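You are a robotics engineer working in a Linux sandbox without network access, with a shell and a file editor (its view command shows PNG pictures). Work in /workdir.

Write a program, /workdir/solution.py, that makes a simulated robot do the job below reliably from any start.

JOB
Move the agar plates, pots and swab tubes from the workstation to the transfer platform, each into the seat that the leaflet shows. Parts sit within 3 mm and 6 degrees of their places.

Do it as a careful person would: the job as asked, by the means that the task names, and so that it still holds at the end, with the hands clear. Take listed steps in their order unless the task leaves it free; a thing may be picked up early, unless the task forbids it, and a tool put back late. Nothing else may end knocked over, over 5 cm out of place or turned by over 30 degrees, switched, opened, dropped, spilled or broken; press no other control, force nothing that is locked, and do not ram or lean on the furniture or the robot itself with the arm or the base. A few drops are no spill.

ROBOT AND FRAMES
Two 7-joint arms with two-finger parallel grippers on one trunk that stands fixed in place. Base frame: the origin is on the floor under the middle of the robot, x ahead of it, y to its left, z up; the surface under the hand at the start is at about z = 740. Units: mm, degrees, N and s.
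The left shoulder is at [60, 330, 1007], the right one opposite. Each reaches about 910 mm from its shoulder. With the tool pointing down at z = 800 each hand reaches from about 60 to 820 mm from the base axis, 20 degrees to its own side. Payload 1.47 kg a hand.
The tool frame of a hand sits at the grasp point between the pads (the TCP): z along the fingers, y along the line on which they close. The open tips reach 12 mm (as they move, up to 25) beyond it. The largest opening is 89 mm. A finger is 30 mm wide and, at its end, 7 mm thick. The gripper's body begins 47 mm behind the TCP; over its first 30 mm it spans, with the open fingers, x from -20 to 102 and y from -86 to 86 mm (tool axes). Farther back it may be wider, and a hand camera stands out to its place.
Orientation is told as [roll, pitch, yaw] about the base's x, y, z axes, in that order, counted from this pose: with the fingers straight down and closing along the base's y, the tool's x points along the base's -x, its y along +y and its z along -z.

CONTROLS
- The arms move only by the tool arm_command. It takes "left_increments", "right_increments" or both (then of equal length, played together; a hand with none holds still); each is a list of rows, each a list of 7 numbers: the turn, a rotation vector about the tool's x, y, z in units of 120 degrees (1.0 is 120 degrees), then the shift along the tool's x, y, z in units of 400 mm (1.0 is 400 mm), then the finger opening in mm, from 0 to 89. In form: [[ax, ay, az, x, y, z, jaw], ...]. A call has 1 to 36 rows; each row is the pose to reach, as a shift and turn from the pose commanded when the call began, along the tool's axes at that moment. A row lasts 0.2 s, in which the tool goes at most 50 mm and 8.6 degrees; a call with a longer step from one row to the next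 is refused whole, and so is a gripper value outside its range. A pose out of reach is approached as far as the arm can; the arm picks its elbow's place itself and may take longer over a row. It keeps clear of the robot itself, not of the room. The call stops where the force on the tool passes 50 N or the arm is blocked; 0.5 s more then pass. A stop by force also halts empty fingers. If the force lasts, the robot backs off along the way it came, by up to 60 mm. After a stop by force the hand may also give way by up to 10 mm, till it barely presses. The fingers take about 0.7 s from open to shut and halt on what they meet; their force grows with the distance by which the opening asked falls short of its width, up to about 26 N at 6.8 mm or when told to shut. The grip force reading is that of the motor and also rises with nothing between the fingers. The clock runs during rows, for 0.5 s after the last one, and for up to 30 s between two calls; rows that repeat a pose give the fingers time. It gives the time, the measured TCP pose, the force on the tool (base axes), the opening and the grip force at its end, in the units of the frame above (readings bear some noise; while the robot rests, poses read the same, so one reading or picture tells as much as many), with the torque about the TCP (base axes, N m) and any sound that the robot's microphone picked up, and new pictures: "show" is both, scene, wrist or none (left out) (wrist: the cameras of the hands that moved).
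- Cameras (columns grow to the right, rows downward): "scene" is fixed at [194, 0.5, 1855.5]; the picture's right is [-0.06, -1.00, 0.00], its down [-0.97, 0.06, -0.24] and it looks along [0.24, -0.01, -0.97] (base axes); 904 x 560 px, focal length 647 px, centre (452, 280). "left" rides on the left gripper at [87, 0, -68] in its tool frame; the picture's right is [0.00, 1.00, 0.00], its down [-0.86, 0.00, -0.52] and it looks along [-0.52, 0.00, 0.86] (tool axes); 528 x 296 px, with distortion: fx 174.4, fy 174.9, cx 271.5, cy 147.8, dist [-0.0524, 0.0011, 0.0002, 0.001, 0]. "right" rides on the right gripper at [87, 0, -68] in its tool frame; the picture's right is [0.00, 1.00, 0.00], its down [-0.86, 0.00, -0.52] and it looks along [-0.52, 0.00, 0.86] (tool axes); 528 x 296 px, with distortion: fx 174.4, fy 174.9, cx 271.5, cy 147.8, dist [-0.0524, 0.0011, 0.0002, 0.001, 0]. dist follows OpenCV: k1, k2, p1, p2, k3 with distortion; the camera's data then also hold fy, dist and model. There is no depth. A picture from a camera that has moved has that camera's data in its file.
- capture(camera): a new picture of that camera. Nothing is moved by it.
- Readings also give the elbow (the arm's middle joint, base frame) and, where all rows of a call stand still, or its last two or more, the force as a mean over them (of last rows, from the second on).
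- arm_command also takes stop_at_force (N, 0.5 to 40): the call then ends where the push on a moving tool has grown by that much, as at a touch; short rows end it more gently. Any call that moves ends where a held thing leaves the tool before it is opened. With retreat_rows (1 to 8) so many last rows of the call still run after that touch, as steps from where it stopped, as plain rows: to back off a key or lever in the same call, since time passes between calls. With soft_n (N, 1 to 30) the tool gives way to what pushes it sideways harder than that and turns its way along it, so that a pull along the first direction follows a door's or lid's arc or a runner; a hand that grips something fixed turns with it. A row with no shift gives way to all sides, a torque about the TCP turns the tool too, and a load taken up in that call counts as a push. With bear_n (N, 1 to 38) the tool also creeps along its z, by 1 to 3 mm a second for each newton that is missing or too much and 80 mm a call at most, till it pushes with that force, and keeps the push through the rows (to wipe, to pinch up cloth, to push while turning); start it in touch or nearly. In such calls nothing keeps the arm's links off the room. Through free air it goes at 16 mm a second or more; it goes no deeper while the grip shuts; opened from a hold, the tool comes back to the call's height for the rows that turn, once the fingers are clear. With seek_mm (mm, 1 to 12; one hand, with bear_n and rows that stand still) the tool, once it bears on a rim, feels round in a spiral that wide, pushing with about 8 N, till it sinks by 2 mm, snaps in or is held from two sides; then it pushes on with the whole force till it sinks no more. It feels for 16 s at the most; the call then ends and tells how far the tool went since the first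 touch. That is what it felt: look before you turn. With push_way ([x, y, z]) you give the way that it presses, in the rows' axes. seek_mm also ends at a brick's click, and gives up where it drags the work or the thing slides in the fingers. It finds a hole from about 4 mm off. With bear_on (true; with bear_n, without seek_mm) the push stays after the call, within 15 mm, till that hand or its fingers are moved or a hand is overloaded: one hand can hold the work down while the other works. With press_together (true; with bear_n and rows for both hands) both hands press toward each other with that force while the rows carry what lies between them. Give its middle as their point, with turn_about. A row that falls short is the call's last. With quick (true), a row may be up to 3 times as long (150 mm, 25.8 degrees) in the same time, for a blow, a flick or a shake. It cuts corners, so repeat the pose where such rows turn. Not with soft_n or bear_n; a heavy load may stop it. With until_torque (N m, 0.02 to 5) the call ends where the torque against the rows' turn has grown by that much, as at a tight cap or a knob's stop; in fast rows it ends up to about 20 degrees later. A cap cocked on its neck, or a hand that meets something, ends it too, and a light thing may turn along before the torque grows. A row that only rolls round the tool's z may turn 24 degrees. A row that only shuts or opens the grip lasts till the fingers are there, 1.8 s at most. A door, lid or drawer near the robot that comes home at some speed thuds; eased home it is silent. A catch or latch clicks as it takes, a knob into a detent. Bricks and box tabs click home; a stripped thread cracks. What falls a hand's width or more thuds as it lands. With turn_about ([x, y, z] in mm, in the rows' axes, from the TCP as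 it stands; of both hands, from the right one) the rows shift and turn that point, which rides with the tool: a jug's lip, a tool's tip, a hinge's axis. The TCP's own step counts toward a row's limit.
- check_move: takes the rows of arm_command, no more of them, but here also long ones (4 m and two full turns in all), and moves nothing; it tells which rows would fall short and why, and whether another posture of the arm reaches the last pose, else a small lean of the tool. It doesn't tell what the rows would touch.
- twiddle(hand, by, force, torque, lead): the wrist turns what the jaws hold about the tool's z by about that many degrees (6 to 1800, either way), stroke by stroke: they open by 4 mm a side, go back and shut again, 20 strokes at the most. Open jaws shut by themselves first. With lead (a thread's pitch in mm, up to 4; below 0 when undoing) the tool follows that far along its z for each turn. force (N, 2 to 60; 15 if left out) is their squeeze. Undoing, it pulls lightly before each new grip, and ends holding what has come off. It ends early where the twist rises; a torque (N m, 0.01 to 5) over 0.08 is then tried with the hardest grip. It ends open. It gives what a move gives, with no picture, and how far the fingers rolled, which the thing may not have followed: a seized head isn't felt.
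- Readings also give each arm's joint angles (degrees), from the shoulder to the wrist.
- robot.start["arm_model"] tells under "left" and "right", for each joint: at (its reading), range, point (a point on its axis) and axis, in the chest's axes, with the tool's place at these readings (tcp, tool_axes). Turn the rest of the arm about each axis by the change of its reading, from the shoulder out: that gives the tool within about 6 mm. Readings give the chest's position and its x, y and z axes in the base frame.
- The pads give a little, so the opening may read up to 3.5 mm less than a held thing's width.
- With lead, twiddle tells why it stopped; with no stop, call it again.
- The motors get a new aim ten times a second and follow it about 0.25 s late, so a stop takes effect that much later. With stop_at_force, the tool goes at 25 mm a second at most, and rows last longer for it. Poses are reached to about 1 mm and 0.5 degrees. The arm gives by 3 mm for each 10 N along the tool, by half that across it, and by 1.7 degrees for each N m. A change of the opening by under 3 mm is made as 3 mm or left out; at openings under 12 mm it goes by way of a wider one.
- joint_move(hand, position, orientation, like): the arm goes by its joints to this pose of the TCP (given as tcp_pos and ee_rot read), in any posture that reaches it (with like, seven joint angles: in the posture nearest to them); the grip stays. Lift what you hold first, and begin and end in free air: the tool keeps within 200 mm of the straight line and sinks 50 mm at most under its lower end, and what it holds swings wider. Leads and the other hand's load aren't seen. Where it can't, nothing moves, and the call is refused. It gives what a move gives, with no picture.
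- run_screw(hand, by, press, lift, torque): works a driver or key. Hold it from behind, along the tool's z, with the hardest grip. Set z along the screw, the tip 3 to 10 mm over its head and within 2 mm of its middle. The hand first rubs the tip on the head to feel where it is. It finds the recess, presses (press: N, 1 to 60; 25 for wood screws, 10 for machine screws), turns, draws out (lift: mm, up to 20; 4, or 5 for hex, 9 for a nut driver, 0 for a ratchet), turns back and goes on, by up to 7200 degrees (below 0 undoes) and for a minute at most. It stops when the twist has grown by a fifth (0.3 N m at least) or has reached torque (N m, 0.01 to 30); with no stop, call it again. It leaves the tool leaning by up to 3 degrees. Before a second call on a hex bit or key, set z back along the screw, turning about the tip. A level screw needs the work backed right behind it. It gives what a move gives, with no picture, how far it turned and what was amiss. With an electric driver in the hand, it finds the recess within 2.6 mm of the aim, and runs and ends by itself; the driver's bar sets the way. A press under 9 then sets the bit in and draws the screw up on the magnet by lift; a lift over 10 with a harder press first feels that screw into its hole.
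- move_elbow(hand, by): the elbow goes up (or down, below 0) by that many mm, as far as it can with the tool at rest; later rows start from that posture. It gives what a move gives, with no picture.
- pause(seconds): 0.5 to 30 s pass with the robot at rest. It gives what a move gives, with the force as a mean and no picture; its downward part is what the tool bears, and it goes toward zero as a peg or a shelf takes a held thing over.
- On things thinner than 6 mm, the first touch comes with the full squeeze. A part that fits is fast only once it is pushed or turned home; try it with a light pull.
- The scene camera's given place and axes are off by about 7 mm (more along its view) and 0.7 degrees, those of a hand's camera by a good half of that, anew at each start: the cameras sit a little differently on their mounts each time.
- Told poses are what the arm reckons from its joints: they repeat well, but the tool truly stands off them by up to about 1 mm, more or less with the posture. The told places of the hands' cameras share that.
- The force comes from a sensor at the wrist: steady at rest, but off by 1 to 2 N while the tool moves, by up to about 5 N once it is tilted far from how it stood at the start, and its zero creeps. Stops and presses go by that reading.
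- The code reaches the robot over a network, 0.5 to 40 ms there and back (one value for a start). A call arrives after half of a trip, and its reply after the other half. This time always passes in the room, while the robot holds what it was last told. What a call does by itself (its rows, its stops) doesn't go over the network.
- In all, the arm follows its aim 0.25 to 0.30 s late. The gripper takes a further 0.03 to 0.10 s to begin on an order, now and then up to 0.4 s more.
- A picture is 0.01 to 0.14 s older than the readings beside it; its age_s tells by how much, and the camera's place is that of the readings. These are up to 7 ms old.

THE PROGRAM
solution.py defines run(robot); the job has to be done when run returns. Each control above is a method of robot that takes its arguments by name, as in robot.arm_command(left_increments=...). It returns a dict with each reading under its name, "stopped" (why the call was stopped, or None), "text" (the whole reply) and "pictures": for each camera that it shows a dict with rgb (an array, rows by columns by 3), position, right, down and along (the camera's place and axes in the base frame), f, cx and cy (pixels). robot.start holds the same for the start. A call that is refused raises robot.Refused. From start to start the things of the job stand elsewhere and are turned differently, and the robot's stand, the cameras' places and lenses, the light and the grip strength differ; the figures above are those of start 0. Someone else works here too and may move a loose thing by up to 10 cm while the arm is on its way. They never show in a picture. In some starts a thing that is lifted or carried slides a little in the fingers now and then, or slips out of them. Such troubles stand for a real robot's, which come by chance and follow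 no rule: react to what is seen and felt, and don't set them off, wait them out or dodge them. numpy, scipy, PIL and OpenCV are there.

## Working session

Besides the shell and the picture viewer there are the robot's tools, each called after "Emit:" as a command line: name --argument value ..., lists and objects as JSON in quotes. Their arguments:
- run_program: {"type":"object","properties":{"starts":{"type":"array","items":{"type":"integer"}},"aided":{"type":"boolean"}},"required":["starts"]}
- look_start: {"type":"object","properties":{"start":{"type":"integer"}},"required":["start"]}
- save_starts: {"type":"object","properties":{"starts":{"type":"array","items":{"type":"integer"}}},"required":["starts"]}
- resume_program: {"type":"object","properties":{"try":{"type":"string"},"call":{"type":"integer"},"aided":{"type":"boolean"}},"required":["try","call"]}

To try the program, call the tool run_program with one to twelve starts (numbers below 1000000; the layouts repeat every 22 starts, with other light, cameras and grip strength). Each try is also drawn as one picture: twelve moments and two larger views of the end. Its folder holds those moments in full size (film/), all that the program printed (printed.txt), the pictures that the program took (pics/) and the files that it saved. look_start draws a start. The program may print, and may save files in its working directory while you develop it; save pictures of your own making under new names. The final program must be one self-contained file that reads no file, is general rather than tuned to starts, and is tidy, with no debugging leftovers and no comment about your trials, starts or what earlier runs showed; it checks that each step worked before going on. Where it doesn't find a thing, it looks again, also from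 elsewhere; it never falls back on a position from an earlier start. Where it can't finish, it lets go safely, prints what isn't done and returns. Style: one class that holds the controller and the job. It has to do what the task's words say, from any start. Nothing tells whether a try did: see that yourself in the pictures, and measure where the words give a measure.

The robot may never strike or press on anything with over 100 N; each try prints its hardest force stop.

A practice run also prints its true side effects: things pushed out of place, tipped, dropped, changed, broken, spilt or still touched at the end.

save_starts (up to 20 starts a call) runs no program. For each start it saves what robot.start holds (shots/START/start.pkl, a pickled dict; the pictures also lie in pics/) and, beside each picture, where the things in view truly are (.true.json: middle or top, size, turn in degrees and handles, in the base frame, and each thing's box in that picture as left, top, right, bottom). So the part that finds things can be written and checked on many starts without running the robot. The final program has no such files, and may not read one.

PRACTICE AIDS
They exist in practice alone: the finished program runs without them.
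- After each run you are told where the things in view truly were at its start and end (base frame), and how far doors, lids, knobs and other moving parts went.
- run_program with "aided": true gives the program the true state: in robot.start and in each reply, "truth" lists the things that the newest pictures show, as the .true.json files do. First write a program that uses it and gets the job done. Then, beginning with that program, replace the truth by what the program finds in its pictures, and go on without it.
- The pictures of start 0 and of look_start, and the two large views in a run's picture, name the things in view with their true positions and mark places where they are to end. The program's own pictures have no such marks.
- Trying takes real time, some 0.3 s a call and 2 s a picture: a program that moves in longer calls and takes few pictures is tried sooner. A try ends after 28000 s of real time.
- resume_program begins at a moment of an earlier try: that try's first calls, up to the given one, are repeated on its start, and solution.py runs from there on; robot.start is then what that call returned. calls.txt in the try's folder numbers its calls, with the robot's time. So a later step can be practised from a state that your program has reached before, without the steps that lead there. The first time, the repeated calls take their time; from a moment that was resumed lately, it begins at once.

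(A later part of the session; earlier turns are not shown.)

```bash
cd /workdir; ls; ls dev; wc -l src/cell.py; sed -n 1,420p src/cell.py
```

```text
dev
pics
runs
shots
solution.py
src
start0
v
__pycache__
base.py
can.py
cell_v1.py
cfg.json
col.pkl
col.py
col2.py
colstat.py
cover.py
dbg.py
devrun.py
ed.py
ev1.py
exp1.py
exp2.py
exp3.py
fitpart.py
fitplat.py
fk.py
kin.py
leaf.py
mont.py
off.py
rep.sh
sh.py
t1.py
t2.py
t3.py
t4.py
truth.py
vis.py
wrap.sh
1624 src/cell.py
"""Load the transfer platform with agar plates, pots and swab tubes as its leaflet shows.

Both hand cameras are calibrated on the platform, the seats are read from the leaflet's plan, and
the parts are found by their colours. Each part is then taken with a grasp that is checked against
a model of the room, lowered into its seat by feel and checked by sight. A part that one arm cannot
seat in one go is first set down where the other can take it. Units: mm, degrees and N.
"""
from itertools import permutations, product
from types import SimpleNamespace as Record

import cv2
import numpy as np
from scipy.spatial.transform import Rotation

HANDS = ("right", "left")
UP = np.array([0.0, 0.0, 1.0])
TOOL_DOWN = np.diag([-1.0, 1.0, -1.0])
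WIDE_OPEN = 89.0

# The platform. Its frame lies on the table under the middle of the plate row, x toward its back.
FLOOR = 52.0
DECK = ((-45, 120), (-165, 165), (0, FLOOR))
PLATE_ROW = ((-44, 40.2), (-163.7, 163.7), (FLOOR, 56))
POT_BLOCK = ((56, 118.4), (-32.2, 162), (FLOOR, 66))
TUBE_BLOCK = ((56, 118.4), (-162.8, -34), (FLOOR, 79.8))
SIDE_WALL = ((-600, 600), (-900, -440), (0, 900))

# The parts, measured from their feet, in the order of the leaflet's steps. The mark is the coloured
# cylinder (radius, from, to) and the filling is another with its colour. Grips are (height, width)
# with the usual one first, the sprawl is how far from under its mark a leaning part may touch, the
# slope is that of a lying one, and the seats run from left to right.
KINDS = (
    Record(name="agar plate", radius=28.5, height=16.0, mark=(26.0, 11.0, 11.6), filling=None,
           sprawl=27.0, slope=0.0, grips=((12, 57),), lean=25, bore=28.3, depth=4.0,
           colours=("brown", "red", "yellow", "purple"),
           seats=((0, 117), (0, 39), (0, -39), (0, -117))),
    Record(name="pot", radius=21.0, height=71.0, mark=(20.9, 56.8, 70.6),
           filling=("tan", (16.5, 2.0, 34.0)), sprawl=36.0, slope=4.0,
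           grips=((64, 42), (36, 37), (12, 37)), lean=45, bore=18.4, depth=14.0,
           colours=("green", "orange", "blue"), seats=((87, 126), (87, 63), (87, 0))),
    Record(name="swab tube", radius=7.5, height=85.0, mark=(7.3, 64.0, 85.0),
           filling=("straw", (4.7, 3.0, 26.0)), sprawl=7.0, slope=1.0,
           grips=((76, 15), (42, 13), (14, 13)), lean=62, bore=7.0, depth=27.8,
           colours=("pink", "black", "green"), seats=((87, -55), (87, -95), (87, -135))),
)
PLATE, POT, TUBE = KINDS

# Colours as shares of the table's brightness, with the range of their saturation.
COLOURS = {
    "brown": ((0.54, 0.43, 0.38), 0.10, 0.36), "red": ((0.72, 0.35, 0.34), 0.22, 1),
    "yellow": ((1.17, 1.05, 0.53), 0.25, 0.66), "purple": ((0.73, 0.50, 0.79), 0.15, 1),
    "green": ((0.38, 0.84, 0.50), 0.15, 1), "orange": ((1.30, 0.68, 0.34), 0.36, 1),
    "blue": ((0.38, 0.62, 1.11), 0.25, 1), "pink": ((1.28, 0.76, 0.98), 0.12, 1),
    "black": ((0.30, 0.30, 0.30), 0, 0.3), "amber": ((1.30, 1.01, 0.17), 0.6, 1),
    "tan": ((0.90, 0.72, 0.46), 0.1, 0.6), "straw": ((0.94, 0.94, 0.87), 0, 0.25),
}
# A plate's frosted underside is less saturated than this.
PALE = {"brown": 0.15, "red": 0.35, "yellow": 0.39, "purple": 0.23}
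TABLE_TINT = np.array([0.96, 1.02, 1.02])

# The leaflet leans back from its lower edge and bears the platform's plan to scale.
SHEET_SIZE, SHEET_LEAN = (420.0, 305.0), 29.3
PLAN_SCALE, PLAN_ORIGIN = 0.373, (133.2, 55.0)

# The workstation, in the frame of its tube rack.
MAT = ((-251, 34), (-80, 190), (0, 6))
RACK = ((-18, 18), (-66, 66), (0, 32))
RACK_PITCH = 45.0
SWAB_BOX_HEIGHT = 80.0

# Where parts are looked for, and where one may be set down on its way.
BENCH = ((180, 1050), (-750, 650))
STAGING = tuple(product(range(350, 531, 30), range(-240, 151, 30)))

# A plate that lies upside down is turned by this angle and let go with its foot this high.
FLIP, FLIP_HEIGHT = 112.0, 47.0

# How far the upper arm may roll before the elbow is brought back on top, clear of the side wall.
MOST_SWIVEL = 18.0
MOVES_PER_PART = 12
ROUNDS = 3

ANGLES = np.linspace(0, 2 * np.pi, 32, endpoint=False)
RING = np.column_stack([np.cos(ANGLES), np.sin(ANGLES), 0 * ANGLES])
SPHERE = np.vstack([Rotation.from_euler("yz", [tilt, turn], degrees=True).apply(UP)
                    for tilt in range(5, 180, 5)
                    for turn in np.arange(0, 360, 5 / np.sin(np.radians(tilt)))])
ZOOM = 2


class Setback(Exception):
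    """A step did not work out; the job goes on from what is seen next."""


class Refusal(Setback):
    """The robot refused a move."""


class Loader:
    """The controller and the job."""

    def __init__(self, robot):
        self.robot = robot
        self.state = robot.start
        self.jaw = dict.fromkeys(HANDS, WIDE_OPEN)
        self.mount = {hand: np.zeros(6) for hand in HANDS}
        self.arms = {hand: self.arm_geometry(hand) for hand in HANDS}
        self.white = {hand: self.table_white(robot.start["pictures"][hand]) for hand in HANDS}
        self.table = 740.0
        self.platform = self.leaflet = self.rack = self.swab_box = None
        self.parts = []
        self.load = None
        self.parked = set()
        self.seater = "right"
        self.overview = []

    # ---------------------------------------------------------------- geometry

    @staticmethod
    def unit(vector):
        return vector / (np.linalg.norm(vector, axis=-1, keepdims=True) + 1e-12)

    @staticmethod
    def turn(axes, angles):
        return Rotation.from_euler(axes, angles, degrees=True).as_matrix()

    @staticmethod
    def angle(a, b, about=None):
        """The angle between directions; it has a sign if the axis that it turns about is given."""
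        cross = np.cross(a, b)
        sine = np.linalg.norm(cross, axis=-1) if about is None else (cross * about).sum(-1)
        return np.degrees(np.arctan2(sine, (a * b).sum(-1)))

    def attitude(self, lean, heading):
        """Tool axes with a level closing line; a positive lean lifts the camera's side."""
        return self.turn("yz", [lean, heading]) @ TOOL_DOWN

    @staticmethod
    def frame_along(axis):
        """The least rotation that takes the vertical onto the axis."""
        x, y, z = axis
        k = 1 / (1 + z)
        return np.array([[1 - k * x * x, -k * x * y, x], [-k * x * y, 1 - k * y * y, y], [-x, -y, z]])

    def placed(self, place, points):
        """Base coordinates of points given in the frame (x, y, z, yaw) of a fixture."""
        return np.asarray(points, float) @ self.turn("z", place[3]).T + place[:3]

    def within(self, place, points):
        return (np.asarray(points, float) - place[:3]) @ self.turn("z", place[3])

    def cylinder(self, foot, axis, radius, heights):
        ring = RING @ self.frame_along(axis if axis[2] >= 0 else -axis).T * radius
        return np.vstack([foot + axis * height + ring for height in heights])

    @staticmethod
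    def on_sheet(right, up):
        """Points of the leaflet's face in the leaflet's frame."""
        right, up = np.broadcast_arrays(right, up)
        lean = np.radians(SHEET_LEAN)
        return np.stack([up * np.sin(lean), -right, up * np.cos(lean)], -1)

    def on_plan(self, points):
        """Where the leaflet draws points of the platform."""
        points = np.asarray(points, float)
        return self.on_sheet(PLAN_ORIGIN[0] - PLAN_SCALE * points[..., 1],
                             PLAN_ORIGIN[1] + PLAN_SCALE * points[..., 0])

    @staticmethod
    def solve(misfit, start, prior, spread, scale, noise, rounds):
        """Robust least squares with a Gaussian prior; a spread of zero holds a value fixed."""
        x, spread = np.array(start, float), np.asarray(spread, float)
        free = np.flatnonzero(spread)
        for _ in range(rounds):
            errors = misfit(x)
            slope = np.column_stack([(misfit(x + 0.01 * np.eye(len(x))[i]) - errors) / 0.01
                                     for i in free])
            weighted = slope.T / (1 + (errors / scale) ** 2) / noise ** 2
            stiffness = spread[free] ** -2.0
            x[free] -= np.linalg.solve(weighted @ slope + np.diag(stiffness),
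                                       weighted @ errors + stiffness * (x - prior)[free])
        return x

    # ---------------------------------------------------------------- the robot and the room

    def arm_geometry(self, hand):
        model = self.robot.start["arm_model"][hand]
        points, axes = np.array(model["point"]), np.array(model["axis"])
        shoulder, elbow, wrist = points[[1, 3, 5]]
        to_tool, along = model["tcp"] - wrist, np.array(model["tool_axes"])[2]
        crook, bend = self.angle(np.array([elbow - shoulder, wrist - elbow]), axes[[2, 4]])
        return Record(shoulder=shoulder + self.robot.start["chest position"],
                      upper=np.linalg.norm(elbow - shoulder), fore=np.linalg.norm(wrist - elbow),
                      crook=min(crook, 180 - crook), bend=np.radians(min(bend, 180 - bend)),
                      tool=abs(to_tool @ along), offset=np.linalg.norm(np.cross(to_tool, along)))

    def posture(self, hand, places, axes):
        """The elbow-up postures for many tool poses, and whether the arm can take them."""
        arm, along = self.arms[hand], axes[:, :, 2]
        hub = places - arm.tool * along - arm.shoulder
        hinge = np.cross(UP, self.unit(hub * [1, 1, 0]))
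        for _ in range(10):
            hinge = self.unit(hinge - along * (hinge * along).sum(1, keepdims=True))
            crank = np.cross(along, hinge)
            wrist = hub - arm.offset * crank
            span = np.linalg.norm(wrist, axis=1)
            out = self.unit(wrist * [1, 1, 0])
            side = np.cross(UP, out)
            cosine = (arm.fore ** 2 + span ** 2 - arm.upper ** 2) / (2 * arm.fore * span)
            slope = (np.arcsin(wrist[:, 2] / span) - np.arccos(np.clip(cosine, -1, 1)))[:, None]
            forearm = out * np.cos(slope - arm.bend) + UP * np.sin(slope - arm.bend)
            cross = np.cross(forearm, along)
            cross *= np.where((cross * side).sum(1, keepdims=True) < 0, -1, 1)
            hinge = hinge + self.unit(cross + 0.03 * side)
        hinge = self.unit(hinge)
        slack = arm.upper + arm.fore - span
        elbow = wrist - arm.fore * (out * np.cos(slope) + UP * np.sin(slope))
        pitch = self.angle(UP, elbow, side) - arm.crook
        twist, roll = self.angle(side, hinge, forearm), self.angle(crank, axes[:, :, 0], along)
        flex, sense = self.angle(forearm, along, hinge), 1 if hand == "right" else -1
        joints = np.column_stack([sense * np.degrees(np.arctan2(out[:, 1], out[:, 0])), pitch,
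                                  0 * pitch, self.angle(UP, forearm, side) % 360 - pitch,
                                  sense * twist, flex, sense * roll])
        bent = (np.cross(forearm, along) * side).sum(1) > 0.1
        return Record(wrist=wrist + arm.shoulder, elbow=elbow + arm.shoulder, forearm=forearm,
                      hinge=hinge, slack=slack, twist=abs(twist), flex=flex, joints=joints,
                      ok=(slack > 2.5) & (span > 190) & (abs(roll) < 163) & (abs(twist) < 75) & bent)

    @staticmethod
    def fingertip(width):
        """How far the fingertips reach beyond the TCP at this opening."""
        return np.sqrt(55.0 ** 2 - (width / 2 - 9) ** 2) - 29.4

    def hand_pieces(self, width):
        """Points on the convex pieces of the hand, in tool axes; the finger blades come first."""
        tip, gap = self.fingertip(width), width / 2
        finger = [((-15, 15, gap, gap + 7, tip), (-15, 15, gap, gap + 11, tip - 36)),
                  ((-15, 15, gap, gap + 15, tip - 36), (-13, 13, gap + 3, gap + 41, tip - 60)),
                  ((-13, 13, gap + 3, gap + 41, tip - 66), (-12, 12, 20, 58, -97))]
        body = [((-20, 20, -50, 50, -47), (-38, 38, -44, 44, -150)),
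                ((76, 104, -15, 15, -58), (76, 112, -15, 15, -100)),
                ((76, 90, -6, 6, -82), (32, 46, -6, 6, -122)),
                ((-64, -36, -25, 25, -78), (-64, -36, -25, 25, -120))]
        pieces = []
        for (near, far), signs in [(f, (1, -1)) for f in finger] + [(b, (1,)) for b in body]:
            near, far = np.array(near, float), np.array(far, float)
            sizes = (far[1] - far[0], far[3] - far[2], near[4] - far[4])
            a, b, c = np.meshgrid(*[np.linspace(0, 1, int(size / 14) + 2) for size in sizes])
            skin = (a % 1 == 0) | (b % 1 == 0) | (c == 0)
            a, b, ends = a[skin], b[skin], near + (far - near) * c[skin, None]
            points = np.column_stack([ends[:, 0] + (ends[:, 1] - ends[:, 0]) * a,
                                      ends[:, 2] + (ends[:, 3] - ends[:, 2]) * b, ends[:, 4]])
            pieces += [points * [1, sign, 1] for sign in signs]
        return pieces

    def hand_balls(self, width, load=None):
        """The hand, with what it holds, as centres in tool axes and radii."""
        pieces = self.hand_pieces(width)
        radii = [np.full(len(piece), 0.0 if i < 2 else 3.0) for i, piece in enumerate(pieces)]
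        pieces.append(np.outer([-165, -195, -225, -255], UP))
        radii.append(np.full(4, 48.0))
        if load:
            kind = load.part.kind
            heights = np.linspace(0, kind.height, int(kind.height / 20) + 2)
            pieces.append(np.vstack([self.cylinder(load.foot, load.axis, radius, heights)[::3]
                                     for radius in (kind.radius, kind.radius / 2)]))
            radii.append(np.zeros(len(pieces[-1])))
        return np.vstack(pieces), np.concatenate(radii)

    def block(self, place, spans):
        spans = np.array(spans, float)
        return Record(centre=self.placed(place, spans.mean(1)), axes=self.turn("z", place[3]),
                      half=np.ptp(spans, axis=1) / 2, round=False, top=place[2] + spans[2, 1])

    def solid(self, part):
        kind = part.kind
        centre = part.foot + part.axis * kind.height / 2
        rise = kind.height / 2 * abs(part.axis[2]) + kind.radius * np.hypot(*part.axis[:2])
        return Record(centre=centre, axes=self.frame_along(part.axis), round=True,
                      half=np.array([kind.radius, kind.height / 2]), top=centre[2] + rise)

    def obstacles(self, but=(), other_hand=None):
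        """All known solids except the given parts, and the other arm if its hand's place is given."""
        solids = [self.block(np.array([0, 0, self.table, 0]), ((0, 2000), (-2000, 2000), (-99, 0)))]
        if self.platform is not None:
            solids += [self.block(self.platform, spans)
                       for spans in (DECK, PLATE_ROW, POT_BLOCK, TUBE_BLOCK, SIDE_WALL)]
        if self.rack is not None:
            solids += [self.block(self.rack, spans) for spans in (MAT, RACK)]
        if self.swab_box:
            solids.append(self.swab_box)
        if self.leaflet is not None:
            width, length = SHEET_SIZE
            middle, top = self.placed(self.leaflet, self.on_sheet(0, np.array([0.5, 1]) * length))
            axes = self.turn("yz", [SHEET_LEAN, self.leaflet[3]])
            solids.append(Record(centre=middle, axes=axes, round=False, top=top[2],
                                 half=np.array([4, width / 2 + 2, length / 2 + 2])))
            solids.append(self.block(self.leaflet, ((105, 195), (-width / 2, width / 2), (0, 170))))
        solids += [self.solid(part) for part in self.parts if part.foot is not None
                   and part.name not in but and not (self.load and part is self.load.part)]
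        if other_hand is not None:
            solids.append(Record(centre=other_hand + 150 * UP, axes=np.eye(3), round=True,
                                 half=np.array([115, 180]), top=other_hand[2] + 330))
        return solids

    @staticmethod
    def distance(solid, points):
        local = (points - solid.centre) @ solid.axes
        if solid.round:
            local = np.column_stack([np.hypot(local[:, 0], local[:, 1]), local[:, 2]])
        excess = np.abs(local) - solid.half
        return np.linalg.norm(np.maximum(excess, 0), axis=1) + np.minimum(excess.max(1), 0)

    def clearance(self, hand, places, axes, balls, solids, enough=30.0):
        """The least gap between the arm and the solids over these poses; -99 if out of reach."""
        arm = self.posture(hand, places, axes)
        if not arm.ok.all():
            return -99.0
        links = [arm.elbow, arm.wrist + 45 * arm.hinge, arm.wrist - 45 * arm.hinge,
                 (arm.wrist + places - 170 * axes[:, :, 2]) / 2]
        links += [arm.wrist - back * arm.forearm for back in (70, 130, 190, 250)]
        points = np.vstack([(balls[0] @ axes.transpose(0, 2, 1) + places[:, None]).reshape(-1, 3),
                            *links])
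        radii = np.concatenate([np.tile(balls[1], len(places)),
                                np.repeat([110, 50, 50, 48, 60, 60, 60, 60], len(places))])
        lowest, gap = points[:, 2] - radii, enough
        for solid in solids:
            near = lowest < solid.top + gap
            if near.any():
                gap = min(gap, (self.distance(solid, points[near]) - radii[near]).min())
        return gap

    # ---------------------------------------------------------------- motion

    def pose(self, hand):
        return (np.array(self.state[hand + "_tcp_pos"]),
                self.turn("xyz", self.state[hand + "_ee_rot"]) @ TOOL_DOWN)

    @staticmethod
    def other(hand):
        return HANDS[hand == "right"]

    def parking(self, hand):
        return self.arms[hand].shoulder + [230, 60 if hand == "left" else -60, -20]

    def bearing(self, hand, place):
        offset = place - self.arms[hand].shoulder
        return np.degrees(np.arctan2(offset[1], offset[0]))

    def polar(self, hand, place, axes):
        """Bearing, radius and height about the shoulder; roll, lean and heading off the bearing."""
        roll, lean, heading = Rotation.from_matrix(axes @ TOOL_DOWN).as_euler("xyz", degrees=True)
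        bearing = self.bearing(hand, place)
        radius = np.linalg.norm((place - self.arms[hand].shoulder)[:2])
        return np.array([bearing, radius, place[2], roll, lean, (heading - bearing) % 360])

    def polar_now(self, hand):
        """As polar, with the heading on the side of the last joint's stop where that joint is."""
        now = self.polar(hand, *self.pose(hand))
        by_joint = 180 + self.state[hand + "_joint angles"][6] * (1 if hand == "left" else -1)
        now[5] += 360 * round((by_joint - now[5]) / 360)
        return now

    def sweep(self, hand, corners, share=1.0):
        """Poses a share of a row apart on a path that runs straight in polar terms."""
        rows = []
        for a, b in zip(corners, corners[1:]):
            change = b - a
            length = np.linalg.norm([np.radians(change[0]) * max(a[1], b[1]), *change[1:3]])
            spin = np.hypot(abs(change[0] + change[5]) + abs(change[3]), change[4])
            count = int(np.ceil(max(length / 42, spin / 7.8, 1e-3) / share))
            rows += [a + change * (i + 1) / count for i in range(count)]
        bearing, radius, height, roll, lean, heading = np.array(rows).T
        x, y, _ = self.arms[hand].shoulder
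        places = np.column_stack([x + radius * np.cos(np.radians(bearing)),
                                  y + radius * np.sin(np.radians(bearing)), height])
        angles = np.column_stack([roll, lean, bearing + heading])
        return places, self.turn("xyz", angles) @ TOOL_DOWN

    def route(self, hand, start, goal, balls, solids, loaded):
        """The lowest clear way up, across and down between two polar poses, or None."""
        def gap(*corners):
            return self.clearance(hand, *self.sweep(hand, [corners[0], *corners], 0.5), balls, solids)

        def drop(corner):
            axes = self.sweep(hand, [corner, corner])[1][0]
            return -((balls[0] @ axes.T)[:, 2] - balls[1]).min()

        def above(end, height, margin):
            least = min(gap(end), margin) - 2
            for inward, aside, extra in product((0, 40, 100, 200), (0, 3, -3), (0, 20)):
                corner = end + [aside, -inward, max(height - end[2], 0) + extra, 0, 0, 0]
                corner[5] = np.clip(corner[5], 22, 338)
                if gap(corner) > margin and gap(end, corner) > least:
                    return corner
            return None

        if gap(goal) < 0:
            return None
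        unknown = not self.parts or any(part.foot is None for part in self.parts)
        lowest = self.table + max(drop(start), drop(goal)) + (
            160 if unknown else 35 if loaded else 90)
        # Between places at the back, a load goes round by the front, where the table is open.
        ends = self.sweep(hand, [start, start, goal])[0][[0, -1]]
        at_back = loaded and self.within(self.platform, ends)[:, 0].min() > PLATE_ROW[0][1]
        for margin, plumb, rise in product((24, 12), (False, True), (0, 20, 45, 75, 120, 200)):
            a, b = (above(end, lowest + rise, margin) for end in (start, goal))
            if a is None or b is None:
                continue
            for radius in (380, 430, 480, np.inf) if at_back else (np.inf, 480):
                inner = np.array([a, b])
                inner[:, 1] = np.minimum(inner[:, 1], radius)
                inner[:, 3:5] *= not plumb
                corners = [a, b] if np.array_equal(inner, [a, b]) else [a, *inner, b]
                if gap(*corners) > margin:
                    return [start, *corners, goal]
        return None

    def rows(self, hand, origin, places, axes):
        turns = Rotation.from_matrix(origin[1].T @ axes).as_rotvec(degrees=True) / 120
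```

```bash
cd /workdir; sed -n 420,860p src/cell.py
```

```text
        turns = Rotation.from_matrix(origin[1].T @ axes).as_rotvec(degrees=True) / 120
        shifts = (places - origin[0]) @ origin[1] / 400
        return np.column_stack([turns, shifts, np.full(len(places), self.jaw[hand])]).tolist()

    def play(self, hand, places, axes, settle=0, **options):
        """Run through the poses. Tells whether the call was stopped."""
        index = np.r_[:len(places), [len(places) - 1] * settle].astype(int)
        origin = self.pose(hand)
        self.parked.discard(hand)
        for piece in np.array_split(index, -(-len(index) // 36)):
            rows = self.rows(hand, origin, places[piece], axes[piece])
            self.command(self.robot.arm_command, **{hand + "_increments": rows}, **options)
            if self.state["stopped"]:
                return True
            origin = places[piece[-1]], axes[piece[-1]]
        return False

    def command(self, control, **arguments):
        """Call a control. A refusal is a setback, and so is a lost load."""
        try:
            self.state = control(**arguments)
        except self.robot.Refused as refusal:
            raise Refusal(f"a move was refused ({refusal})") from refusal
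        load = self.load
        if load and (self.state[load.hand + "_width"] < load.width - 6
                     or "left the tool" in (self.state["stopped"] or "")):
            self.load, load.part.dropped = None, True
            self.lose(load.part, self.pose(load.hand)[0])
            raise Setback(f"the {load.part.name} slipped out of the fingers")

    def slide(self, hand, place, axes=None, step=40.0, **options):
        """Go straight to a pose. Tells whether the call was stopped."""
        start, start_axes = self.pose(hand)
        turn = Rotation.from_matrix(start_axes.T @ (start_axes if axes is None else axes))
        count = int(np.ceil(max(np.linalg.norm(place - start) / step,
                                np.degrees(turn.magnitude()) / 7.8, 1e-3)))
        shares = np.arange(1, count + 1)[:, None] / count
        return self.play(hand, start + (place - start) * shares,
                         start_axes @ Rotation.from_rotvec(turn.as_rotvec() * shares).as_matrix(),
                         **options)

    def lower(self, hand, place, axes, force=4.0):
        """Come over the place, then sink to it until something is felt. Tells whether it was."""
        start = self.pose(hand)[0]
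        offset = np.linalg.norm((place - start)[:2])
        if offset > 2.5:
            self.slide(hand, np.r_[place[:2], start[2]], axes)
            start = self.pose(hand)[0]
        count = max(2, int(np.ceil(abs(start[2] - place[2]) / 4)))
        places = np.tile(place, (count, 1))
        places[:, 2] = np.linspace(start[2], place[2], count + 1)[1:]
        return self.play(hand, places, np.tile(axes, (count, 1, 1)), stop_at_force=force)

    def set_jaw(self, hand, width):
        self.jaw[hand] = float(np.clip(width, 0, WIDE_OPEN))
        self.slide(hand, self.pose(hand)[0], settle=2)

    def straighten(self, hand):
        """Bring an elbow that has swivelled back on top, while the tool stays in its pose."""
        place, axes = self.pose(hand)
        arm = self.posture(hand, place[None], axes[None])
        if abs(self.state[hand + "_joint angles"][2]) > MOST_SWIVEL:
            try:
                self.command(self.robot.joint_move, hand=hand, position=place.tolist(),
                             orientation=self.state[hand + "_ee_rot"], like=arm.joints[0].tolist())
            except Refusal:
                return

    def glide(self, hand, corners):
        """Follow a path through free air, in stages between which the elbow is seen to."""
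        places, axes = self.sweep(hand, corners)
        for stage in np.array_split(np.arange(len(places)), -(-len(places) // 12)):
            if self.play(hand, places[stage], axes[stage]):
                raise Setback(f"the {hand} hand was held up")
            self.straighten(hand)

    def reach(self, hand, place, axes, width=None):
        """Go up, across and down to a pose."""
        self.straighten(hand)
        widest = max(self.state[hand + "_width"], width or 0)
        corners = self.route(hand, self.polar_now(hand), self.polar(hand, place, axes),
                             self.hand_balls(widest, self.load),
                             self.obstacles(other_hand=self.pose(self.other(hand))[0]), self.load)
        if corners is None:
            raise Setback(f"the {hand} hand finds no clear way")
        if corners[1][2] > corners[0][2] + 1 and (width or self.load):
            self.glide(hand, corners[:2])
            corners[:2] = [self.polar_now(hand)]
        if width:
            self.jaw[hand] = min(width, WIDE_OPEN)
        self.glide(hand, corners)
        if np.linalg.norm(self.pose(hand)[0] - place) > 8:
            raise Setback(f"the {hand} hand did not get where it should")

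    def park(self, hand):
        if hand not in self.parked:
            place, heading = self.parking(hand), 90 if self.polar_now(hand)[5] < 180 else 270
            self.reach(hand, place, self.attitude(0, self.bearing(hand, place) + heading))
            self.parked.add(hand)

    def travel(self, hand, place, axes, width=None):
        """Go to a pose in free air, with the other arm out of the way."""
        self.park(self.other(hand))
        self.reach(hand, place, axes, width)

    # ---------------------------------------------------------------- pictures

    def camera(self, view, mount=None):
        """The camera's true place and axes: those that were told, corrected for its mount."""
        if mount is None:
            return view.camera
        return (view.place + view.axes @ mount[:3],
                view.axes @ Rotation.from_rotvec(mount[3:], degrees=True).as_matrix())

    def project(self, view, points, mount=None):
        """Pixels of points; those well outside the field of view land outside the picture."""
        place, axes = self.camera(view, mount)
        local = (points - place) @ axes
        depth = np.maximum(local[..., 2], 1e-3)
        x, y = local[..., 0] / depth, local[..., 1] / depth
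        shrink = np.minimum(1, 2.4 / np.maximum(np.hypot(x, y), 1e-9))
        x, y = x * shrink, y * shrink
        k1, k2, p1, p2, k3 = view.dist
        r2 = x * x + y * y
        gain = 1 + r2 * (k1 + r2 * (k2 + r2 * k3))
        bent = np.stack([x * gain + 2 * p1 * x * y + p2 * (r2 + 2 * x * x),
                         y * gain + 2 * p2 * x * y + p1 * (r2 + 2 * y * y)], -1)
        return bent * view.lens[[0, 1], [0, 1]] + view.lens[:2, 2]

    def rays(self, view, pixels):
        flat = cv2.undistortPoints(np.array(pixels, float).reshape(-1, 1, 2), view.lens, view.dist)
        return self.unit(np.insert(flat[:, 0], 2, 1, axis=1) @ view.camera[1].T)

    def at_height(self, view, pixels, height):
        place, rays = view.camera[0], self.rays(view, pixels)
        return place + rays * (height - place[2]) / np.minimum(rays[:, 2:], -0.02)

    @staticmethod
    def sample(image, pixels):
        flat = pixels.reshape(-1, pixels.shape[-2], 2).astype(np.float32)
        values = cv2.remap(image, flat, None, cv2.INTER_LINEAR, borderMode=cv2.BORDER_REPLICATE)
        return values.reshape(pixels.shape[:-1] + image.shape[2:])

    def shown(self, view, pixels):
        """Which pixels lie in the picture and clear of the hand."""
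        return self.sample(view.free, pixels) > 0.99

    def as_view(self, picture, hand=None):
        axes = np.column_stack([picture["right"], picture["down"], picture["along"]])
        lens = np.array([[picture["f"], 0, picture["cx"]],
                         [0, picture.get("fy", picture["f"]), picture["cy"]], [0, 0, 1]])
        place, axes = np.array(picture["position"], float), Rotation.from_matrix(axes).as_matrix()
        return Record(hand=hand, place=place, axes=axes, camera=(place, axes), lens=lens,
                      dist=np.array(picture.get("dist", np.zeros(5)), float))

    def table_white(self, picture):
        """The camera's reading for a neutral grey as bright as the table in front of the robot."""
        grid = np.array(list(product(range(300, 480, 12), range(-300, 450, 12), [740])), float)
        x, y = self.project(self.as_view(picture), grid).round().astype(int).T
        height, width = picture["rgb"].shape[:2]
        inside = (x >= 0) & (x < width) & (y >= 0) & (y < 0.55 * height)
        return np.median(picture["rgb"][y[inside], x[inside]], axis=0) / TABLE_TINT

    def look(self, hand):
        picture = self.robot.capture(camera=hand)["pictures"][hand]
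        view = self.as_view(picture, hand)
        view.image = cv2.GaussianBlur((picture["rgb"] / self.white[hand]).astype(np.float32),
                                      (0, 0), 0.6)
        view.tool, view.width = self.pose(hand), self.state[hand + "_width"]
        self.prepare(view)
        return view

    def prepare(self, view):
        """Apply the camera's mount to a view and mask the hand in it."""
        hidden = np.zeros(view.image.shape[:2], np.uint8)
        place, axes = view.camera = self.camera(view, self.mount[view.hand])
        for piece in self.hand_pieces(view.width)[:7]:
            points = piece @ view.tool[1].T + view.tool[0]
            pixels = self.project(view, points[(points - place) @ axes[:, 2] > 12])
            cv2.fillConvexPoly(hidden, cv2.convexHull(pixels.round().astype(np.int32)), 1)
        hidden[[0, -1]] = hidden[:, [0, -1]] = 1
        size = 5 if self.mount[view.hand].any() else 15
        view.free = 1 - cv2.dilate(hidden, np.ones((size, size))).astype(np.float32)
        view.blobs, view.tints = {}, {}

    @staticmethod
    def chroma(rgb):
        """Hue and strength of colours as complex numbers."""
        rgb = np.asarray(rgb)
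        red, green, blue = rgb[..., 0], rgb[..., 1], rgb[..., 2]
        return red - (green + blue) / 2 + 0.866j * (green - blue)

    def saturation(self, rgb):
        return np.abs(self.chroma(rgb)) / (rgb.max(-1) + 0.04)

    def tint(self, view, colour):
        """How strongly each pixel shows a colour; other hues count as none of it."""
        if colour not in view.tints:
            usual, _, most = COLOURS[colour]
            if colour == "black":
                strength = 0.15 * np.maximum(1 - view.image.max(2), 0)
            else:
                turned = self.chroma(view.image) / self.chroma(usual) * abs(self.chroma(usual))
                stray = (np.abs(turned.imag) - 0.01) / np.maximum(turned.real, 1e-6)
                strength = (np.maximum(turned.real, 0) * np.clip(2.1 - 10 * stray, 0, 1)
                            * (self.saturation(view.image) < most))
            view.tints[colour] = strength.astype(np.float32)
        return view.tints[colour]

    def blobs(self, view, colour, faint=False):
        """The patches of one colour, each with how far it extends in every direction."""
        if (colour, faint) in view.blobs:
            return view.blobs[colour, faint]
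        rgb, least, most = COLOURS[colour]
        least *= 0.4 if faint else 1
        chroma, value = self.chroma(view.image), view.image.max(2)
        saturation = self.saturation(view.image)
        free = view.free.copy()
        if colour == "black":
            closed = cv2.morphologyEx(np.minimum(value, 1), cv2.MORPH_CLOSE, np.ones((41, 41)))
            score, floor = (closed - value) / (closed + 0.04) * free, 0.22
        else:
            turned = chroma / self.chroma(rgb) * abs(self.chroma(rgb))
            score, floor = turned.real - 1.5 * np.abs(turned.imag), 0.025 if faint else 0.035
            rival = ((saturation > most) & (score > 0.1)).astype(np.uint8)
            free[cv2.dilate(cv2.erode(rival, np.ones((2, 2))), np.ones((7, 7))) > 0] = 0
        score = cv2.GaussianBlur(score.astype(np.float32), (0, 0), 0.5)
        crest = np.maximum(0.5 * cv2.dilate(score, np.ones((5, 5))), floor)
        fine = cv2.resize(score - crest, None, fx=ZOOM, fy=ZOOM, interpolation=cv2.INTER_LINEAR)
        mask = (fine > 0) & (cv2.resize(free, None, fx=ZOOM, fy=ZOOM) > 0.5)
        mask = cv2.morphologyEx(mask.astype(np.uint8), cv2.MORPH_OPEN, np.ones((3, 3)))
        inner = cv2.erode(free, np.ones((3, 3)))
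        found = []
        for contour in cv2.findContours(mask, cv2.RETR_EXTERNAL, cv2.CHAIN_APPROX_NONE)[0]:
            area = cv2.contourArea(contour) / ZOOM ** 2
            if area < 10:
                continue
            outline = (contour[:, 0] + 0.5) / ZOOM - 0.5
            along = outline @ RING[:, :2].T
            tips = outline[along.argmax(0)]
            middle = (outline.min(0) + outline.max(0)) / 2
            core = middle + (tips - middle) * np.array([0.25, 0.5, 0.75])[:, None, None]
            if (not least <= np.percentile(self.sample(saturation, core), 70) <= most
                    or np.percentile(self.sample(self.tint(view, colour), core), 50) < 0.02):
                continue
            valid = self.sample(inner, tips) > 0.99
            if valid.mean() > 0.3:
                found.append(Record(view=view, outline=outline, middle=middle, area=area, valid=valid,
                                    whole=valid.mean(), extent=along.max(0) + 0.25 / ZOOM))
        view.blobs[colour, faint] = found
        return found

    def extent(self, view, points, mount=None):
        return (self.project(view, points, mount) @ RING[:, :2].T).max(0)

    @staticmethod
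    def compare(blob, expected):
        """How far a blob is shifted from expected extents, how much larger, and how far off in all."""
        design = np.column_stack([RING[:, :2], np.ones(len(RING))])[blob.valid]
        gaps = (blob.extent - expected)[blob.valid]
        *shift, growth = np.linalg.solve(design.T @ design + np.diag([0.01, 0.01, 2]), design.T @ gaps)
        return np.array(shift), growth, np.abs(gaps - design[:, :2] @ shift).mean()

    def hidden(self, view, points, solids):
        """Which points lie behind one of the solids."""
        sight = view.camera[0] - points
        steps = np.arange(6, min(400, np.linalg.norm(sight, axis=1).min()), 5)
        probes = (points[:, None] + self.unit(sight)[:, None] * steps[:, None]).reshape(-1, 3)
        blocked = np.zeros(len(probes), bool)
        for solid in solids:
            low = probes[:, 2] < solid.top + 1
            blocked[low] |= self.distance(solid, probes[low]) < 1.5
        return blocked.reshape(len(points), -1).any(1)

    def look_at(self, hand, target, distance, lean, heading):
        """A picture with the tool aimed at the target, or from as near as the arm gets; or None.

        The heading counts from the direction in which the arm stretches.
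        """
        self.park(self.other(hand))
        axes = self.attitude(lean, self.bearing(hand, target) + heading)
        inward = self.unit((self.arms[hand].shoulder - target) * [1, 1, 0])
        balls = self.hand_balls(WIDE_OPEN)
        solids = self.obstacles(other_hand=self.parking(self.other(hand)))
        for back, rise in product(range(0, 401, 25), (0, 40)):
            place = target - distance * axes[:, 2] + back * inward + rise * UP
            if (self.posture(hand, place[None], axes[None]).slack[0] > 15
                    and self.clearance(hand, place[None], axes[None], balls, solids) > 18):
                try:
                    self.reach(hand, place, axes, WIDE_OPEN)
                except Setback:
                    return None
                return self.look(hand)
        return None

    def looks(self, hand, lookouts):
        return [view for view in (self.look_at(hand, *where) for where in lookouts) if view]

    # ---------------------------------------------------------------- platform and leaflet

    @staticmethod
    def polygon(corners, spacing):
        """Points along the sides of a polygon, and the directions of the sides there."""
        corners = np.array(corners, float)
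        points, tangents = [], []
        for a, b in zip(corners, np.roll(corners, -1, axis=0)):
            length = np.linalg.norm(b - a)
            shares = np.linspace(0, 1, int(length / spacing) + 3)[1:-1, None]
            points.append(a + (b - a) * shares)
            tangents.append(np.tile((b - a) / length, (len(shares), 1)))
        return np.vstack(points), np.vstack(tangents)

    def platform_outline(self):
        curves = [self.polygon([(x0, y0, z), (x0, y1, z), (x1, y1, z), (x1, y0, z)], 6)
                  for (x0, x1), (y0, y1), (_, z) in (PLATE_ROW, POT_BLOCK, TUBE_BLOCK)]
        curves += [(RING * kind.bore + [x, y, FLOOR + kind.depth], np.cross(UP, RING))
                   for kind in KINDS for x, y in kind.seats]
        return [np.vstack(column) for column in zip(*curves)]

    def plan_outline(self):
        (x0, x1), (y0, y1), _ = DECK
        rings = [RING * kind.radius + [x, y, 0] for kind in (PLATE, POT) for x, y in kind.seats]
        curves = [self.polygon(self.on_plan(ring[::2]), 99) for ring in rings]
        curves.append(self.polygon(self.on_plan([(x0, y0), (x0, y1), (x1, y1), (x1, y0)]), 4))
        half, length = SHEET_SIZE[0] / 2, SHEET_SIZE[1]
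        curves.append(self.polygon(self.on_sheet(np.array([-half, half, half, -half]),
                                                 np.array([3, 3, length, length])), 12))
        return [np.vstack(column) for column in zip(*curves)]

    def edges(self, view, pixels, normals, reach, colour=None):
        """The strongest edges within reach of pixels along their normals, and which have one.

        With a colour, only edges count at which that colour ends.
        """
        steps = np.arange(-reach - 1, reach + 1.01, 0.25)
        profile = self.sample(self.tint(view, colour) if colour else view.image,
                              pixels[:, None] + normals[:, None] * steps[:, None])
        fall, steps = profile[:, :-8] - profile[:, 8:], steps[4:-4]
        slope, least = (fall, 0.016) if colour else (np.linalg.norm(fall, axis=2), 0.08)
        best = (slope * np.exp(-0.5 * (steps / reach) ** 2)).argmax(1)
        found = pixels + normals * steps[best, None]
        good = ((best > 0) & (best < len(steps) - 1) & (slope.max(1) > least)
                & self.shown(view, pixels) & self.shown(view, found))
        return good, found[good], normals[good]

    def across(self, view, points, tangents, mount=None):
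        """The pixels of points on curves, and the normals of the curves there."""
        pixels = self.project(view, points, mount)
        along = self.unit(self.project(view, points + tangents, mount) - pixels)
        return pixels, along[:, ::-1] * [1, -1]

    def align(self, views, outline, start, prior, spread, reaches):
        """Fit a fixture's place (4 values) and the camera's mount (6) to the edges in the views.

        Gives those values and the number of edge points that agree with them.
        """
        x = np.array(start, float)
        for reach in reaches:
            points, tangents = self.placed(x, outline[0]), outline[1] @ self.turn("z", x[3]).T
            matches = [self.edges(view, *self.across(view, points, tangents, x[4:]), reach)
                       for view in views]

            def misfit(trial):
                moved = self.placed(trial, outline[0])
                return np.concatenate([
                    ((self.project(view, moved[good], trial[4:]) - found) * normals).sum(1)
                    for view, (good, found, normals) in zip(views, matches)])

            x = self.solve(misfit, x, prior, spread, reach / 4, 1.5, 3)
        return x, int((np.abs(misfit(x)) < 0.6).sum())

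    def spot_platform(self, view):
        """The platform's rough place from its amber block and what lies beside it, or None."""
        spans = np.array(TUBE_BLOCK, float)
        corners, middle = np.array(list(product(*spans))), spans.mean(1)
        dark = [(87, y, POT_BLOCK[2][1]) for y in (-25, 32, 95)]
        light = [(x, y, PLATE_ROW[2][1]) for x in (-30, 30) for y in (-78, 0, 78)]
        options = []
        for blob, yaw in product(self.blobs(view, "amber"), range(-180, 180, 6)):
            if blob.whole < 0.55 or blob.area < 300:
                continue
            centre = self.at_height(view, blob.middle, self.table + middle[2])[0]
            place = np.r_[centre - self.turn("z", yaw) @ middle, yaw]
            expected = self.extent(view, self.placed(place, corners))
            shift, _, misfit = self.compare(blob, expected)
            place[:3] += self.at_height(view, blob.middle + shift, centre[2])[0] - centre
            pixels = self.project(view, self.placed(place, dark + light))
            values, shown = self.sample(view.image, pixels).mean(1), self.shown(view, pixels)
            expected_dark = np.arange(len(values)) < len(dark)
            agree = np.where(expected_dark, values < 0.55, (values > 0.6) & (values < 1.45))
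            if (misfit < 0.16 * expected.mean() and shown[expected_dark].any() and shown.mean() > 0.5
                    and agree[shown].mean() > 0.85):
                options.append((misfit / expected.mean(), place))
        return min(options, key=lambda option: option[0])[1] if options else None

    def calibrate(self, hand, views, settled):
        """Fit the hand camera's mount on the platform, and the platform too unless it is settled."""
        corners = np.array(list(product(*TUBE_BLOCK)), float)
        prior = np.r_[self.platform, np.zeros(6)]
        spread = np.r_[[0] * 4 if settled else [40, 40, 0.7, 10], 6, 6, 8, 0.7, 0.7, 0.7]
        blocks = []
        for view in views:
            expected = self.extent(view, self.placed(prior, corners))
            gaps = [(np.abs(blob.extent - expected)[blob.valid].mean(), i)
                    for i, blob in enumerate(self.blobs(view, "amber")) if blob.whole > 0.4]
            if gaps and min(gaps)[0] < 18:
                blocks.append(self.blobs(view, "amber")[min(gaps)[1]])
        x = prior
        if blocks:
            def misfit(trial):
                moved = self.placed(trial, corners)
                return np.concatenate([(self.extent(b.view, moved, trial[4:]) - b.extent)[b.valid]
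                                       for b in blocks])

            for scale in (8, 3, 1):
                x = self.solve(misfit, x, prior, spread, scale, 2, 3)
        x, agreeing = self.align(views, self.platform_outline(), x, prior, spread, (5, 4, 3, 2, 2))
        if agreeing < 110 * len(views):
            return False
        self.platform, self.table, self.mount[hand] = x[:4], x[2], x[4:]
        for view in views:
            self.prepare(view)
        return True

    def spot_leaflet(self, views):
        """The leaflet's place from the look of its plan, or None."""
        patches = [([(x, y) for x in (66, 108) for y in (-45, -75, -115, -152)], COLOURS["amber"][0]),
                   ([(x, y) for x in (64, 110) for y in (-22, 32, 95, 154)], (0.25, 0.25, 0.25)),
                   ([(x, y) for x in (-30, 30) for y in (-152, -78, 0, 78, 152)], (0.9, 0.9, 0.9)),
                   ([(x, y) for x in (-70, 145) for y in (-150, -75, 0, 75, 150)], (1.5, 1.5, 1.4))]
        probes = self.on_plan(np.vstack([points for points, _ in patches]))
        pattern = np.vstack([[rgb] * len(points) for points, rgb in patches]).ravel()
        pattern = self.unit(pattern - pattern.mean())
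        anchor = self.on_plan(np.mean(TUBE_BLOCK, axis=1))
        guesses = []
        for view in views:
            for blob in self.blobs(view, "amber"):
                centre = self.at_height(view, blob.middle, self.table + anchor[2])[0]
                if blob.valid.all() and self.within(self.platform, centre)[0] > DECK[0][1]:
                    guesses += [np.r_[centre - self.turn("z", yaw) @ anchor, yaw]
                                for yaw in self.platform[3] + np.arange(-30, 31, 2.5)]
```

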